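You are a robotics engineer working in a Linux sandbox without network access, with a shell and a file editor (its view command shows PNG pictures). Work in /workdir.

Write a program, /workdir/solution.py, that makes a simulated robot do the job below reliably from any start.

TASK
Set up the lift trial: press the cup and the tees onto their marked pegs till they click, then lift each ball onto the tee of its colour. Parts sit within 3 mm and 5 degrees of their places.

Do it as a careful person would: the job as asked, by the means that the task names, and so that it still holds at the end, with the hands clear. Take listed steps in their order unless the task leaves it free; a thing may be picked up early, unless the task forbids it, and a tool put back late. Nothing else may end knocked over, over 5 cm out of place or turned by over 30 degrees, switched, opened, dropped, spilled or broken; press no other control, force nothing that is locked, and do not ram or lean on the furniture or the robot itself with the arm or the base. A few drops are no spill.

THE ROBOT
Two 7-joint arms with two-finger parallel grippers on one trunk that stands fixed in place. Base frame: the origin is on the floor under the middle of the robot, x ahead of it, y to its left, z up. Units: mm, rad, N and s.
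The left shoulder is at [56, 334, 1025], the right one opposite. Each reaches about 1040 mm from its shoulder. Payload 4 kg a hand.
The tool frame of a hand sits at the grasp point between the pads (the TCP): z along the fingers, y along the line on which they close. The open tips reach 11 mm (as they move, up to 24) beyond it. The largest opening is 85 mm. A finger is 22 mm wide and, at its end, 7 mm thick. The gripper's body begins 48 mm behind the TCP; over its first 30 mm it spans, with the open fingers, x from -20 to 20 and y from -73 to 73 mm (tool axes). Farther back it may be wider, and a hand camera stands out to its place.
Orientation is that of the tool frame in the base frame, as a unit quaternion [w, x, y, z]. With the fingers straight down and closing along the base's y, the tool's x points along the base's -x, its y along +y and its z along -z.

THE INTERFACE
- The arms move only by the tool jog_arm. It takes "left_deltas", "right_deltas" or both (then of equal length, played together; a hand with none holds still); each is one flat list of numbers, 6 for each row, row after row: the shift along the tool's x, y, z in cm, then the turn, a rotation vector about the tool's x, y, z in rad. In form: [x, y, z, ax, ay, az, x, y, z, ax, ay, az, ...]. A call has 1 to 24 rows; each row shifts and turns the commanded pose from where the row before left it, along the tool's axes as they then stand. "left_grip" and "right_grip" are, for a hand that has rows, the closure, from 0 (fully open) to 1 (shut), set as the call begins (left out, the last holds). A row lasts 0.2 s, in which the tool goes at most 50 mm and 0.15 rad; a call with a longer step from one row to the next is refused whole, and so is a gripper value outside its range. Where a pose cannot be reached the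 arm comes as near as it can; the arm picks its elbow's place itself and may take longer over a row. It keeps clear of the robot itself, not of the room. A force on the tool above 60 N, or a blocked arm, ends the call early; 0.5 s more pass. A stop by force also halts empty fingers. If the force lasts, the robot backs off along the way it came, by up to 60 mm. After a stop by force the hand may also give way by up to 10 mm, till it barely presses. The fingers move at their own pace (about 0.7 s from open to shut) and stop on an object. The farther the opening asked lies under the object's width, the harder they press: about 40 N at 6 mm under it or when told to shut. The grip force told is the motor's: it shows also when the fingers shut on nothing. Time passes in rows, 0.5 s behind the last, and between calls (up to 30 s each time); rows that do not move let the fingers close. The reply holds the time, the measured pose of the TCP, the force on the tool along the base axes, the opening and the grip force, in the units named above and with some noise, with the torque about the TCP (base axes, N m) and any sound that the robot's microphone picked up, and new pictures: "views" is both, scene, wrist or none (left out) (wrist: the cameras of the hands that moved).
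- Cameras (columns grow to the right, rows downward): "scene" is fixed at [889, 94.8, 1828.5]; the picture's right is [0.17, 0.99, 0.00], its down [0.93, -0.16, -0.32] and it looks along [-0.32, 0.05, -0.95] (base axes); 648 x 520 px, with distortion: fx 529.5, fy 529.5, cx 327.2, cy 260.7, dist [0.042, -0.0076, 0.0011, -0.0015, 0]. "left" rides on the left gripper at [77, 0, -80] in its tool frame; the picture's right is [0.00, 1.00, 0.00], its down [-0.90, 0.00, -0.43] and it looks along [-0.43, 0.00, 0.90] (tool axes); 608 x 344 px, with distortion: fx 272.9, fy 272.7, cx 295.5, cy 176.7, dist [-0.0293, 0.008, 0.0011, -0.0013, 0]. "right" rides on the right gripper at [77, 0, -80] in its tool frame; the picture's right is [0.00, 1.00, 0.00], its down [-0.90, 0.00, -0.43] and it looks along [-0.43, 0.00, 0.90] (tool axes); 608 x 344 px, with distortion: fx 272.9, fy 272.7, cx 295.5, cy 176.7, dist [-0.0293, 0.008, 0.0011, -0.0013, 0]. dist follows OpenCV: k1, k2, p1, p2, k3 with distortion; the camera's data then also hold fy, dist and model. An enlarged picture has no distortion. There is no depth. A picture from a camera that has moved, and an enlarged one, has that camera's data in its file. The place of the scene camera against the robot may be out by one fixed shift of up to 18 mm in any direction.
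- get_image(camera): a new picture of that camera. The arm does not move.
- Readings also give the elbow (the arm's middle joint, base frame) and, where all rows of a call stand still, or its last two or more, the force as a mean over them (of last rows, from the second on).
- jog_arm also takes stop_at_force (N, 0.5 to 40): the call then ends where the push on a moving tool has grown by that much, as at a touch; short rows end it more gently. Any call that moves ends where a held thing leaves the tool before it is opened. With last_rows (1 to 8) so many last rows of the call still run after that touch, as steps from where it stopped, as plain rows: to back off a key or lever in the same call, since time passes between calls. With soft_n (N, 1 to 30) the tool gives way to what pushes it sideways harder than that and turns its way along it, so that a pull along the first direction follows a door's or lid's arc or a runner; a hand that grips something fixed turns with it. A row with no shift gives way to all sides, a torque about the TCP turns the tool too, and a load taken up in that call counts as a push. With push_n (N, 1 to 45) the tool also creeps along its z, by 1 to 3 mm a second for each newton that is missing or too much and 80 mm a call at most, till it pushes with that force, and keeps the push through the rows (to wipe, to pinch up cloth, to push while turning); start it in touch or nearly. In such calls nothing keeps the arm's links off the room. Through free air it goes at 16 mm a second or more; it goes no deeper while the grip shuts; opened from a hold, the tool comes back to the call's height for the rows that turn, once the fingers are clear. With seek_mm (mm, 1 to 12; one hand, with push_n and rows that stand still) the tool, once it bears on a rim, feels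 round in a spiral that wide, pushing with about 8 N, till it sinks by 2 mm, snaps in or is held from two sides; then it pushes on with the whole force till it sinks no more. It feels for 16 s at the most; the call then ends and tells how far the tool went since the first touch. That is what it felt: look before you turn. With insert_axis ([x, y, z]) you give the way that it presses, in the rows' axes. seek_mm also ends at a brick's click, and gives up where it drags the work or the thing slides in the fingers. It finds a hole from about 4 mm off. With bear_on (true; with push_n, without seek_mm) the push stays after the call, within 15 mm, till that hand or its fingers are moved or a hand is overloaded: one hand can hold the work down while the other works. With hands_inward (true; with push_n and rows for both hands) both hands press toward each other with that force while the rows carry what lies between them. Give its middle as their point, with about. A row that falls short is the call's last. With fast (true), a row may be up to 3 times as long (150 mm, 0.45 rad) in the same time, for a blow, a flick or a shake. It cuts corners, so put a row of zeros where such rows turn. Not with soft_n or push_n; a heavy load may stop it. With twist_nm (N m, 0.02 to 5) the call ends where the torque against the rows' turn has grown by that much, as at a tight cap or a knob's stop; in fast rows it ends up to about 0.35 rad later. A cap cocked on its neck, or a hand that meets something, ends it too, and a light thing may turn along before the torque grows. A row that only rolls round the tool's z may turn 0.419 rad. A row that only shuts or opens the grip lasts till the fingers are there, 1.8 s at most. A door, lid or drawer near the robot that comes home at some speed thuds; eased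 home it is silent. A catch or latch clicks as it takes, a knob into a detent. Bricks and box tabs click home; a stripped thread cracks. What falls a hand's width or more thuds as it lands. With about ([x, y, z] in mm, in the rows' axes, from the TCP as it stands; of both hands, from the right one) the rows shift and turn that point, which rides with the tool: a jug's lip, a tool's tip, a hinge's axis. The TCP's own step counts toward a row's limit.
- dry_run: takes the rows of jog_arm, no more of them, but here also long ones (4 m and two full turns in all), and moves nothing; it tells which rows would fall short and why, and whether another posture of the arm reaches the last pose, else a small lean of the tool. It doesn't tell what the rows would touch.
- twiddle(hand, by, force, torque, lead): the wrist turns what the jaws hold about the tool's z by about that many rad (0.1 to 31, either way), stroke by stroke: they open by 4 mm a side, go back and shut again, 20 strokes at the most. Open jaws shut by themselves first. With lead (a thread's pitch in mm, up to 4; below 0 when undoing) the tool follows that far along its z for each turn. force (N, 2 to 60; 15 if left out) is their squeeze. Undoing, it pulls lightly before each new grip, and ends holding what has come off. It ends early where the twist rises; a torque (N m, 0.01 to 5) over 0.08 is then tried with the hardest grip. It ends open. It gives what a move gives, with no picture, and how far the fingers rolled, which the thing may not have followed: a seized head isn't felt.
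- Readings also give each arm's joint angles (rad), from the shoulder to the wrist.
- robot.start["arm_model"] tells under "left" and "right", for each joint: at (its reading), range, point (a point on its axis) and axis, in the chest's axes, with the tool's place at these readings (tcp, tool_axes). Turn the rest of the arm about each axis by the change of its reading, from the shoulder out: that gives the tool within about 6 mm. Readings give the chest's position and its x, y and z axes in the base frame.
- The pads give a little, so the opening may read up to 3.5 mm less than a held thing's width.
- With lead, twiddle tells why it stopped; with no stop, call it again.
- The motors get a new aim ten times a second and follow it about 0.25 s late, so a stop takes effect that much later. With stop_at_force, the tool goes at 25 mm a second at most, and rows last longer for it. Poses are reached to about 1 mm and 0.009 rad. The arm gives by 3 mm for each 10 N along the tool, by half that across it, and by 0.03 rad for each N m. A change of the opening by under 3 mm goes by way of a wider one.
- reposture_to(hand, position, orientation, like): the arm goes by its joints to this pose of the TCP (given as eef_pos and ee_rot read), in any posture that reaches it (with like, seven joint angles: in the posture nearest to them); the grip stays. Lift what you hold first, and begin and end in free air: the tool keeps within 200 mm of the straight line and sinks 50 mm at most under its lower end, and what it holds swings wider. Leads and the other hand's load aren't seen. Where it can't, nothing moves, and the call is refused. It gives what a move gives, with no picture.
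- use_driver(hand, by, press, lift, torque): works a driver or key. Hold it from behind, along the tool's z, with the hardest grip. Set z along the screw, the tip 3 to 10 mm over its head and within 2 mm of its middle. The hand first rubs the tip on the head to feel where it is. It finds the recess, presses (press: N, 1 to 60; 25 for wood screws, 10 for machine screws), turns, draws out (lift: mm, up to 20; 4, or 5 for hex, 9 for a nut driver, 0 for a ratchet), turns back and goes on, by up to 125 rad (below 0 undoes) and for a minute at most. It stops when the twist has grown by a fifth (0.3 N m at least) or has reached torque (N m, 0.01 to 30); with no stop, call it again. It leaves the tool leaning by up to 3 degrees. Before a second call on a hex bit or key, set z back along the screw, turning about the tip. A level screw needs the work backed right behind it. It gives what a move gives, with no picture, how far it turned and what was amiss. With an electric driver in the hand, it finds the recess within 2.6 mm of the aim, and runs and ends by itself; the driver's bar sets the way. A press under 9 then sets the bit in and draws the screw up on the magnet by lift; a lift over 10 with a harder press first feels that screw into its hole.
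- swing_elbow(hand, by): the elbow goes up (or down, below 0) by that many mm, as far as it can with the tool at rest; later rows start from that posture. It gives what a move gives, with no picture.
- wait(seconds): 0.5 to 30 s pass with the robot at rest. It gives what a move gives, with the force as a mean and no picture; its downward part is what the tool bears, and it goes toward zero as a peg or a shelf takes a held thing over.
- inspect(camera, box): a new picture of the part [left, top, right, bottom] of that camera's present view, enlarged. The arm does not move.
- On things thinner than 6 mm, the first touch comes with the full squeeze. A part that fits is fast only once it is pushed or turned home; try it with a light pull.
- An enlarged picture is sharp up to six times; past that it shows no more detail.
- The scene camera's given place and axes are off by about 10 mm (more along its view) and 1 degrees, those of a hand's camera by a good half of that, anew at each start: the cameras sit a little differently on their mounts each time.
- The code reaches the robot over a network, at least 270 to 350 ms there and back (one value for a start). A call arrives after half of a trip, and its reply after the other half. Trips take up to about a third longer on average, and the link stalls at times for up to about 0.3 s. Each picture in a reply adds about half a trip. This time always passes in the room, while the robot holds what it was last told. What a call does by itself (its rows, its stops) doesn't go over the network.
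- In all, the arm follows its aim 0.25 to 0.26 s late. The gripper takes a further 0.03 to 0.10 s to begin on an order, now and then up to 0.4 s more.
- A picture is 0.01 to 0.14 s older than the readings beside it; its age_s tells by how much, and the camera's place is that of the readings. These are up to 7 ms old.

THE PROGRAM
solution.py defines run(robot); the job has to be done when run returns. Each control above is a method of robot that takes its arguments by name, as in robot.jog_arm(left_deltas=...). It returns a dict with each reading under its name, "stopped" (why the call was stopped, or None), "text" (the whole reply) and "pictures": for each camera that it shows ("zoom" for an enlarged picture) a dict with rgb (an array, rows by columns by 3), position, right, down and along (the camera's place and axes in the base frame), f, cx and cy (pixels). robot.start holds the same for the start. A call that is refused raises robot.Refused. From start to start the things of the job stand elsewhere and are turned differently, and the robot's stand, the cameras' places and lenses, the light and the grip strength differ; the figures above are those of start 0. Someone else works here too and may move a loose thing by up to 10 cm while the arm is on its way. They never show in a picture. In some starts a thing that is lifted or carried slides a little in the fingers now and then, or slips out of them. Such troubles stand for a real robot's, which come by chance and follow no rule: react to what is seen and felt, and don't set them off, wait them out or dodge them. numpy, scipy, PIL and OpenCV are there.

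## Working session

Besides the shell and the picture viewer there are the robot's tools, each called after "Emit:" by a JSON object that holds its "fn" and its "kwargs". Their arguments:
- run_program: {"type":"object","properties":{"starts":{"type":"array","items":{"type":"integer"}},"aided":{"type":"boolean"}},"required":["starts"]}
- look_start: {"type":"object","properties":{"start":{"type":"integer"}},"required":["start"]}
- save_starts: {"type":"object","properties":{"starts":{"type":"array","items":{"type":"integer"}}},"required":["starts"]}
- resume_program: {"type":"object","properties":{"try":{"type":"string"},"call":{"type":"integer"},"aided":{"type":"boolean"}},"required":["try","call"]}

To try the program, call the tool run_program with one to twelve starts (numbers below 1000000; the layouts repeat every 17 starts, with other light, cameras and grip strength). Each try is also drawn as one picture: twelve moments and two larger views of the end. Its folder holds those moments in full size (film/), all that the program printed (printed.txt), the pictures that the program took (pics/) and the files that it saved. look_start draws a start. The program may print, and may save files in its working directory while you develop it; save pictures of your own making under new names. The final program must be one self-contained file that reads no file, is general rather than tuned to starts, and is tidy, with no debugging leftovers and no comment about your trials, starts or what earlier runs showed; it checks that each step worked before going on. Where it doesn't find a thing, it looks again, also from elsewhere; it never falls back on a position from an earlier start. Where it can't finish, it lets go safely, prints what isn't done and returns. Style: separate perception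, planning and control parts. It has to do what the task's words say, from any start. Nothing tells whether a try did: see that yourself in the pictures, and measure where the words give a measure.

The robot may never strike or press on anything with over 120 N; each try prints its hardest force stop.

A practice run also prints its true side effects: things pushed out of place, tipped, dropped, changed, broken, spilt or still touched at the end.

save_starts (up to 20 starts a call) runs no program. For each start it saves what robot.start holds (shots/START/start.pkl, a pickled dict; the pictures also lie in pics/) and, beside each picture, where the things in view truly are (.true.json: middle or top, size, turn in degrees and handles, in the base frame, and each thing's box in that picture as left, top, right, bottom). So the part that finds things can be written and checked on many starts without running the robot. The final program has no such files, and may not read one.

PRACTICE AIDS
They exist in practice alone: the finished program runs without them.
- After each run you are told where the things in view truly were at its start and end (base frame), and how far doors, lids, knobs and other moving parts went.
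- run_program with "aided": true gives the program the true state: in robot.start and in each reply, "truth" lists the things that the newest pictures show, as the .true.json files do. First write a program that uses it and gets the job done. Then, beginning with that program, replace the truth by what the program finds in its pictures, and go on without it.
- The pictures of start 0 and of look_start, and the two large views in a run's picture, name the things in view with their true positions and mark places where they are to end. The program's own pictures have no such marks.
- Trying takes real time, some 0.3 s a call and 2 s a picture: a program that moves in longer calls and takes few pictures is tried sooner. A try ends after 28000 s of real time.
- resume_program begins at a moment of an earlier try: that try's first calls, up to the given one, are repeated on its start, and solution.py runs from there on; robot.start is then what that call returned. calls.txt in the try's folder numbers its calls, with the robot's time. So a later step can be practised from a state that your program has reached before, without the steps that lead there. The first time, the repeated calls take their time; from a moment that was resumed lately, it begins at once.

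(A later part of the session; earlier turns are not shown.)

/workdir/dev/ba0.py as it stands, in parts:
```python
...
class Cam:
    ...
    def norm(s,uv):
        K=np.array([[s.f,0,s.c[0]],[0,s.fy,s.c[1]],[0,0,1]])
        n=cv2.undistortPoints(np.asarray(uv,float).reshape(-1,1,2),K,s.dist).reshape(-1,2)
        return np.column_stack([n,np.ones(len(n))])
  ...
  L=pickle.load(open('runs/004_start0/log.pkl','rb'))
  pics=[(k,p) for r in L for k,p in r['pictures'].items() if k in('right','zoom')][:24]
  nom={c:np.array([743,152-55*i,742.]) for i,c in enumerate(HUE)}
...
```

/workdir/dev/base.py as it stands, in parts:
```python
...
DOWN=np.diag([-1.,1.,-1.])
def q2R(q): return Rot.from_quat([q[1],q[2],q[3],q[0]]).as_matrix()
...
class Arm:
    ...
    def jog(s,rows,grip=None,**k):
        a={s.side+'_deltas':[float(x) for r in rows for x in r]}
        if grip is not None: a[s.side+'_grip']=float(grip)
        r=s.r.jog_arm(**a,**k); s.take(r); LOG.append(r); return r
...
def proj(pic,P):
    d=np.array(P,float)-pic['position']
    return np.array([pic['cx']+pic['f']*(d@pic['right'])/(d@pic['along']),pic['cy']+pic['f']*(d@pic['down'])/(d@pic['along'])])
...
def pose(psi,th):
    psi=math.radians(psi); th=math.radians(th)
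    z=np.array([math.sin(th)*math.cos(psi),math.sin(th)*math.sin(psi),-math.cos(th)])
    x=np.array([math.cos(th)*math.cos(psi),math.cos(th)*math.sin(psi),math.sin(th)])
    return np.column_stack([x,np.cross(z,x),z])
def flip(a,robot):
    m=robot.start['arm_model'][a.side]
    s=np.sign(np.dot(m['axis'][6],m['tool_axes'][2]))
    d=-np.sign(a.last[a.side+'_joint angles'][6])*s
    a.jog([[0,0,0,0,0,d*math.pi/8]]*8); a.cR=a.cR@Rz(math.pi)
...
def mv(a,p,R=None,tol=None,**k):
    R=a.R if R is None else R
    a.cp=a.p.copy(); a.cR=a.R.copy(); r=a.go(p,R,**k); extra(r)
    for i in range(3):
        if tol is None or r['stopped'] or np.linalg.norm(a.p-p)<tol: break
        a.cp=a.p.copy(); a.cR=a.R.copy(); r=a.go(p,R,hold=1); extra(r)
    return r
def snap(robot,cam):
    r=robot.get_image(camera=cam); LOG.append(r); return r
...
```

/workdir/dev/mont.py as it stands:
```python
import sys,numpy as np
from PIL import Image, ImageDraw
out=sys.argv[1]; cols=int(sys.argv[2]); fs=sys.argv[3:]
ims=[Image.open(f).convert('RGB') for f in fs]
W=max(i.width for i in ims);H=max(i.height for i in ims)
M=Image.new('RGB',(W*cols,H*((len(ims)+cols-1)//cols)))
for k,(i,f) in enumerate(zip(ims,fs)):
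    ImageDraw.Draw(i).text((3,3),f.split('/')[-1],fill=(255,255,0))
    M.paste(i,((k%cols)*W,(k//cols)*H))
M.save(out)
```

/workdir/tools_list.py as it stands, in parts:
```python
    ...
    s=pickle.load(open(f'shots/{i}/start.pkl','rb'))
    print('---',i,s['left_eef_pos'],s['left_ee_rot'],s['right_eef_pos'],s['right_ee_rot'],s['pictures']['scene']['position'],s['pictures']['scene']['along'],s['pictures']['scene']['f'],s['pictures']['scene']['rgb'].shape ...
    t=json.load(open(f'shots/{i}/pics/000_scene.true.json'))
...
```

```bash
cd /workdir; grep -v "^go \|^dict_keys" runs/006_start0/printed.txt | cut -c1-150;  ls runs/006_start0/pics | grep png | tr '\n' ' '
cat > dev/hand.py <<'E'
import sys; sys.path.insert(0,'dev')
from ba0 import *
from base import q2R
from PIL import Image
L=pickle.load(open('runs/006_start0/log.pkl','rb'))
out=[]
for r in L:
    if 'right_eef_pos' in r: last=r
    if 'zoom' in r['pictures']:
        cam=Cam(r['pictures']['zoom']); p=np.array(last['right_eef_pos']); R=q2R(last['right_ee_rot'])
        ax=0 if abs(R[0,0])>.7 else 1
        big=cam.f<400
        S=2 if big else 4
        us=np.arange(-110*S,110*S)/S; zs=np.arange((-290 if big else -110)*S,40*S)/S
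        if not big: us=np.arange(-90*S,90*S)/S
        U,Z=np.meshgrid(us,zs); P=p+U.reshape(-1,1)*R[:,ax]+Z.reshape(-1,1)*R[:,2]
        uv=cam.proj(P).astype(np.float32).reshape(*U.shape,2)
        im=cv2.remap(cam.rgb,uv[...,0],uv[...,1],cv2.INTER_CUBIC); im=(255*(im/255.)**.6).astype(np.uint8)
        st=50 if big else 20
        for u in range(-100,101,st):
            x=int((u-us[0])*S); cv2.line(im,(x,0),(x,2000),(0,255,255),1); cv2.putText(im,str(u),(x+2,12),0,.4,(255,0,0))
        for z in range(-300,41,st):
            y=int((z-zs[0])*S); cv2.line(im,(0,y),(2000,y),(0,255,255),1); cv2.putText(im,str(z),(0,y-2),0,.4,(255,0,0))
        cv2.putText(im,'xy'[ax]+str(last['right_finger_gap']),(50,40),0,.6,(255,0,0),2)
        out.append(im)
for i,im in enumerate(out): Image.fromarray(im).save(f'v/h{i}.png')
print(len(out))
E
python3 dev/hand.py; python3 dev/mont.py v/a.png 3 v/h0.png v/h5.png v/h3.png v/h6.png v/h7.png v/h9.png
```

```text
grip 39.3 39.8 [765.2 346.  768.6] [-0.6, 0.4, -0.7]
[-0.19, -0.48, 0.33]
touch [-0.65 -1.   -0.5 ] [1.0, -0.5, 0.5] stopped in row 5 (left hand): the force on the tool changed by as much as was asked; the commanded pose now
   >> ["stopped in row 5 (left hand): the force on the tool changed by as much as was asked; the commanded pose now lies on the row's line, as far alo
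49.9
[[747.0, 157.0, 793.0], [710.0, 314.0, 764.0], [762.0, 407.0, 764.0], [706.0, 374.0, 764.0], [769.0, 288.0, 764.0]]
grip 39.9 9.8 [709.4 313.7 767.4] [-1.2, 0.4, -0.2]
[-0.08, 0.09, 0.28]
touch [-0.6  0.5 -1.6] [0.6, -0.5, -0.3] stopped in row 7 (left hand): the force on the tool changed by as much as was asked; the commanded pose now l
   >> ['heard: snap', "stopped in row 7 (left hand): the force on the tool changed by as much as was asked; the commanded pose now lies on the row's l
50.2
[[747.0, 157.0, 793.0], [747.0, 99.0, 818.0], [762.0, 409.0, 764.0], [706.0, 375.0, 764.0], [769.0, 289.0, 764.0]]
grip 39.5 19.0 [761.9 406.6 768.1] [0.3, -0.3, 0.9]
[-0.18, 0.04, 0.32]
touch [-0.1 -0.2 -1.6] [-0.1, 0.0, 0.0] stopped in row 5 (left hand): the force on the tool changed by as much as was asked; the commanded pose now li
   >> ["stopped in row 5 (left hand): the force on the tool changed by as much as was asked; the commanded pose now lies on the row's line, as far alo
50.0
[[747.0, 157.0, 793.0], [747.0, 99.0, 818.0], [747.0, 41.0, 843.0], [706.0, 375.0, 764.0], [769.0, 288.0, 764.0]]
grip 39.7 40.1 [705.6 373.5 767.5] [-0.1, 0.3, 0.1]
[-0.42, 0.06, 0.59]
touch [ 0.5  0.5 -1.5] [-1.0, 0.3, 0.2] stopped in row 5 (left hand): the force on the tool changed by as much as was asked; the commanded pose now li
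   >> ["stopped in row 5 (left hand): the force on the tool changed by as much as was asked; the commanded pose now lies on the row's line, as far alo
50.0
[[747.0, 157.0, 793.0], [747.0, 99.0, 818.0], [747.0, 41.0, 843.0], [747.0, -17.0, 868.0], [769.0, 288.0, 764.0]]
grip 39.8 38.2 [768.8 287.6 768.2] [0.2, -0.3, -0.2]
[-0.28, -0.08, 0.61]
touch [ 0.75 -0.5   0.3 ] [-0.6, 0.3, 0.5] stopped in row 6 (left hand): the force on the tool changed by as much as was asked; the commanded pose now
   >> ["stopped in row 6 (left hand): the force on the tool changed by as much as was asked; the commanded pose now lies on the row's line, as far alo
50.3
[[747.0, 157.0, 793.0], [747.0, 99.0, 818.0], [747.0, 41.0, 843.0], [747.0, -17.0, 868.0], [746.0, -75.0, 893.0]]
229_left.png 230_zoom.png 231_zoom.png 233_left.png 234_zoom.png 236_left.png 237_zoom.png 239_left.png 240_zoom.png 244_left.png 245_zoom.png 246_zoom.png 248_left.png 249_zoom.png 251_left.png 252_zoom.png 254_left.png 255_zoom.png 262_left.png 267_left.png 269_left.png 270_left.png 272_left.png 274_left.png 279_left.png 285_left.png 286_left.png 287_left.png 292_left.png 295_left.png 301_left.png 304_left.png 305_left.png 306_left.png 312_left.png 314_left.png 318_left.png 322_left.png 324_left.png 325_left.png 330_left.png 332_left.png 338_left.png 342_left.png 343_left.png 344_left.png 349_left.png 352_left.png 353_left.png 353_scene.png 10
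```

View /workdir/v/a.png

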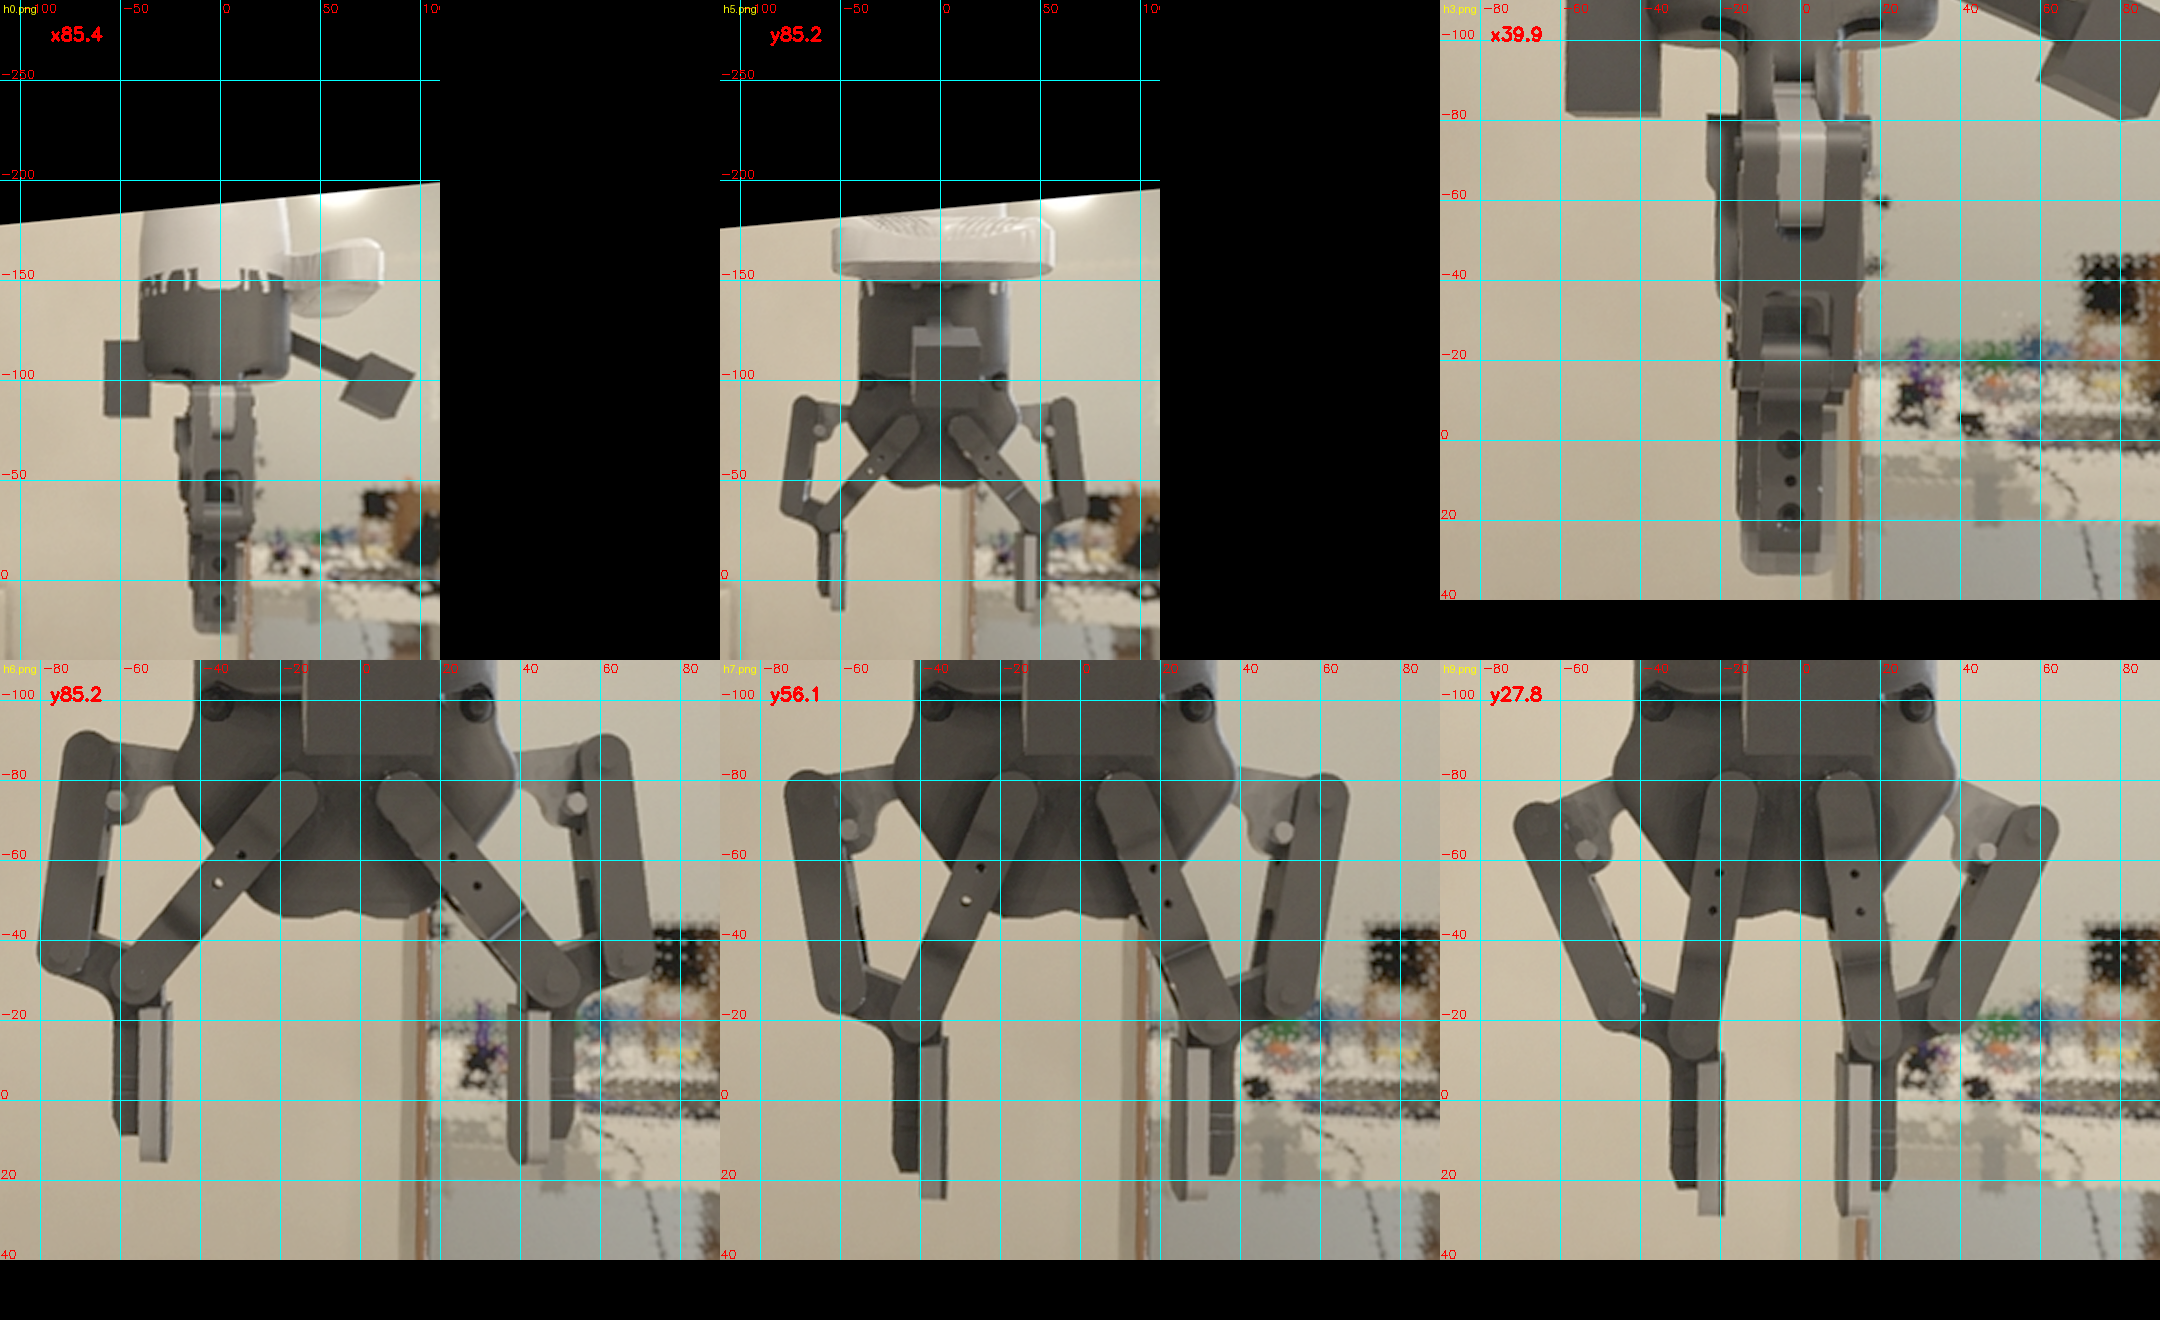

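```bash
cd /workdir; cat > dev/survey.py <<'E'
def boxes(gap):
    g=gap/2; e=np.interp(gap,[28,40,56,70,85],[24,22.5,20,16,11])
    B=[(-11,11,g,g+7,e-6,e),(-11,11,g,g+14,e-37,e-6),(-19,19,g,g+20,e-50,e-36),(-14,14,g,g+34,e-60,e-42),(-15,15,g,(g+34+70)/2+3,e-80,e-55),(-20,20,0,71,e-104,e-72),(-20,20,0,42,-100,-48),
       (-40,40,0,40,-320,-100),(-59,-35,0,22,-121,-81),(35,98,0,18,-125,-79),(30,82,0,52,-180,-135)]
    B=np.array(B,float); return (B[:,0::2]+B[:,1::2])/2,(B[:,1::2]-B[:,0::2])/2
def cloud(t):
    c=np.array(t['centre']); r=t['size'][0]/2; z0,z1=t['foot_top_z']
    if t['name']=='practice ball':
        a,b=np.meshgrid(np.linspace(0,6.28,16),np.linspace(-.6,1.57,8)); return c+20*np.stack([np.cos(a)*np.cos(b),np.sin(a)*np.cos(b),np.sin(b)],-1).reshape(-1,3)
    a,z=np.meshgrid(np.linspace(0,6.28,16),np.linspace(z0,z1,12)); r=r if r>20 else 14
    return np.stack([c[0]+r*np.cos(a),c[1]+r*np.sin(a),z],-1).reshape(-1,3)
def clear(p,R,gap,P):
    q=(P-p)@R; q[:,1]=abs(q[:,1]); c,h=boxes(gap)
    return np.linalg.norm(np.maximum(abs(q[:,None]-c)-h,0),axis=2).min()
def pick_psi(a,p,gap,P,th=30,up=120):
    S=np.array([60,330 if a.side=='left' else -330,1025.]); p0=math.degrees(math.atan2(p[1]-S[1],p[0]-S[0])); best=None
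    for d in range(-90,91,10):
        R=pose(p0+d,th)
        if max(np.linalg.norm(p+[0,0,h]-309*R[:,2]-S) for h in (0,up))>715: continue
        c=min(clear(p+[0,0,h],R,gap,P) for h in (0,20,40,70))
        s=min(c,14)-abs(d)*0.03
        if best is None or s>best[0]: best=(s,R,c,d)
    print('  psi',best[2],best[3]); return best[1]
STATE={}
def watch(robot):
    orig=robot.jog_arm
    def f(**k):
        r=orig(**k); note(r); return r
    robot.jog_arm=f
def note(r):
    balls=[t for t in r['truth'] if t['name']=='practice ball']
    if len(balls)==5:
        for c,t in zip(['red','yellow','green','blue','purple'],balls): STATE[c+' ball']=t
    for t in r['truth']:
        if t['name'].endswith(('tee','cup','board','rest')): STATE[t['name']]=t
    if 'heard' in r or r['stopped']: print('  !!',r['time'],r.get('heard'),r['stopped'])
def rel(a,n):
    t=STATE[n]; return f"{n} rel {np.round(np.array(t['centre'])-a.p,1)} tilt {t['tilt']} yaw {t['yaw']} at {t['centre']} gap {a.last[a.side+'_finger_gap']} t {a.last['time']}"
def run(robot):
    watch(robot); note(robot.start)
    a=Arm(robot,'right'); a.cR=DOWN; flip(a,robot)
    b=Arm(robot,'left'); b.cR=DOWN; flip(b,robot)
    mv(b,[500,450,1020],pose(0,30))
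    bd=STATE['trial board']; y=math.radians(bd['yaw']); ex=np.array([math.cos(y),math.sin(y)]); ey=np.array([-ex[1],ex[0]])
    names=['red tee','yellow tee','green tee','blue tee','purple tee','catch cup']
    PEG={n:np.array(bd['centre'][:2])+ex*s+ey*3.2 for n,s in zip(names,[-150,-92,-34,24,82,150])}
    start={k:v['centre'] for k,v in STATE.items()}
    def others(n): return np.vstack([cloud(t) for k,t in STATE.items() if k!=n and k.endswith(('tee','cup','ball'))])
    def moved(tag):
        for k,v in STATE.items():
            if k in start and np.linalg.norm(np.array(v['centre'])-start[k])>4: print('  MOVED',tag,k,start[k],v['centre'],v['tilt'],'hands',a.p,b.p,a.last['time'],b.last['time']); 
            start[k]=v['centre']
    for n in names[5:]+names[:5]+[c+' ball' for c in ['red','yellow','green','blue','purple']]:
        ball=n.endswith('ball'); arm=b if ball else a
        if n=='red ball': mv(a,[500,-400,1020],pose(0,30))
        for attempt in range(4):
            print('=====',n,attempt); moved('before')
            t=STATE[n]; c=np.array(t['centre']); H=t['size'][2]; cup=n=='catch cup'
            if (t['tilt']>20 and not ball) or c[2]<700: print('  LOST',t); break
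            w=40 if ball else 56 if cup else 28
            off=np.array([0,0,7 if ball else H/2-8 if cup else H/2+(5 if H<40 else 2)])
            gap=w+16; p=c+off
            try: R=pick_psi(arm,p,gap,others(n))
            except TypeError: print('  unreachable',t); break
            mv(arm,[*p[:2],950],R,grip=1-gap/85); moved('above')
            if np.linalg.norm(STATE[n]['centre']-c)>3: continue
            mv(arm,p+[0,0,40],R,tol=1); moved('hover')
            if np.linalg.norm(STATE[n]['centre']-c)>3: mv(arm,[*p[:2],950]); continue
            mv(arm,p,R,tol=0.8); moved('down')
            r=arm.jog([[0]*6],grip=1); print('  grip ',rel(arm,n)); moved('grip')
            del start[n]
            dest=np.array([*PEG[n.replace('ball','tee')],741.3+H/2])
            if ball: dest[2]=741.3+STATE[n.replace('ball','tee')]['size'][2]+16.7
            R2=pick_psi(arm,dest+off,w+12,others(n) if not ball else np.vstack([cloud(t) for k,t in STATE.items() if k not in(n,n.replace('ball','tee')) and k.endswith(('tee','cup','ball'))]),up=60)
            top=max(dest[2]+off[2]+30,(885 if not ball else dest[2]+25)+H/2+off[2])
            top=min(top,990)
            ok=True
            for tag,q,Rq in [('lift1',p+[0,0,25],R),('lift2',[*p[:2],top],R),('carry',[*dest[:2],top],R2),('lower',dest+off+[0,0,25],R2)]:
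                r=mv(arm,np.array(q,float),Rq,step=30); print('  '+tag,rel(arm,n))
                if r['stopped'] or np.linalg.norm(np.array(STATE[n]['centre'])-arm.p+off)>22 or r[arm.side+'_finger_gap']<w-12: ok=False; break
            if not ok:
                r=robot.wait(seconds=2); note(r); r=snap(robot,'scene'); note(r); print('  SLIPPED',rel(arm,n)); snap(robot,arm.side)
                mv(arm,[*arm.p[:2],960],grip=0.3); continue
            if np.linalg.norm(np.array(STATE[n]['centre'])-arm.p+off)>3 or (STATE[n]['tilt']>1 and not ball): print('  SLID'); snap(robot,arm.side)
            o=arm.p-STATE[n]['centre']; dn=R2.T@[0,0,-1.]
            if ball:
                mv(arm,dest+o+[0,0,3],R2,tol=1)
                arm.jog([list(dn*0.15)+[0,0,0]]*6,stop_at_force=2.5)
            else:
                mv(arm,dest+o+[0,0,14.5],R2,tol=0.7)
                r=arm.jog([[0]*6]*4,push_n=25,seek_mm=4,insert_axis=list(dn))
            print('  placed',rel(arm,n))
            arm.jog([[0]*6],grip=1-(w+12)/85); mv(arm,[*arm.p[:2],960]); print('  end',STATE[n]['centre'],STATE[n]['tilt'])
            break
    mv(b,[500,400,1020],pose(0,30))
E
(sed "s/^        print('go'.*/        pass/" dev/base.py; cat dev/survey.py) > solution.py
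```

```text
(no output)
```

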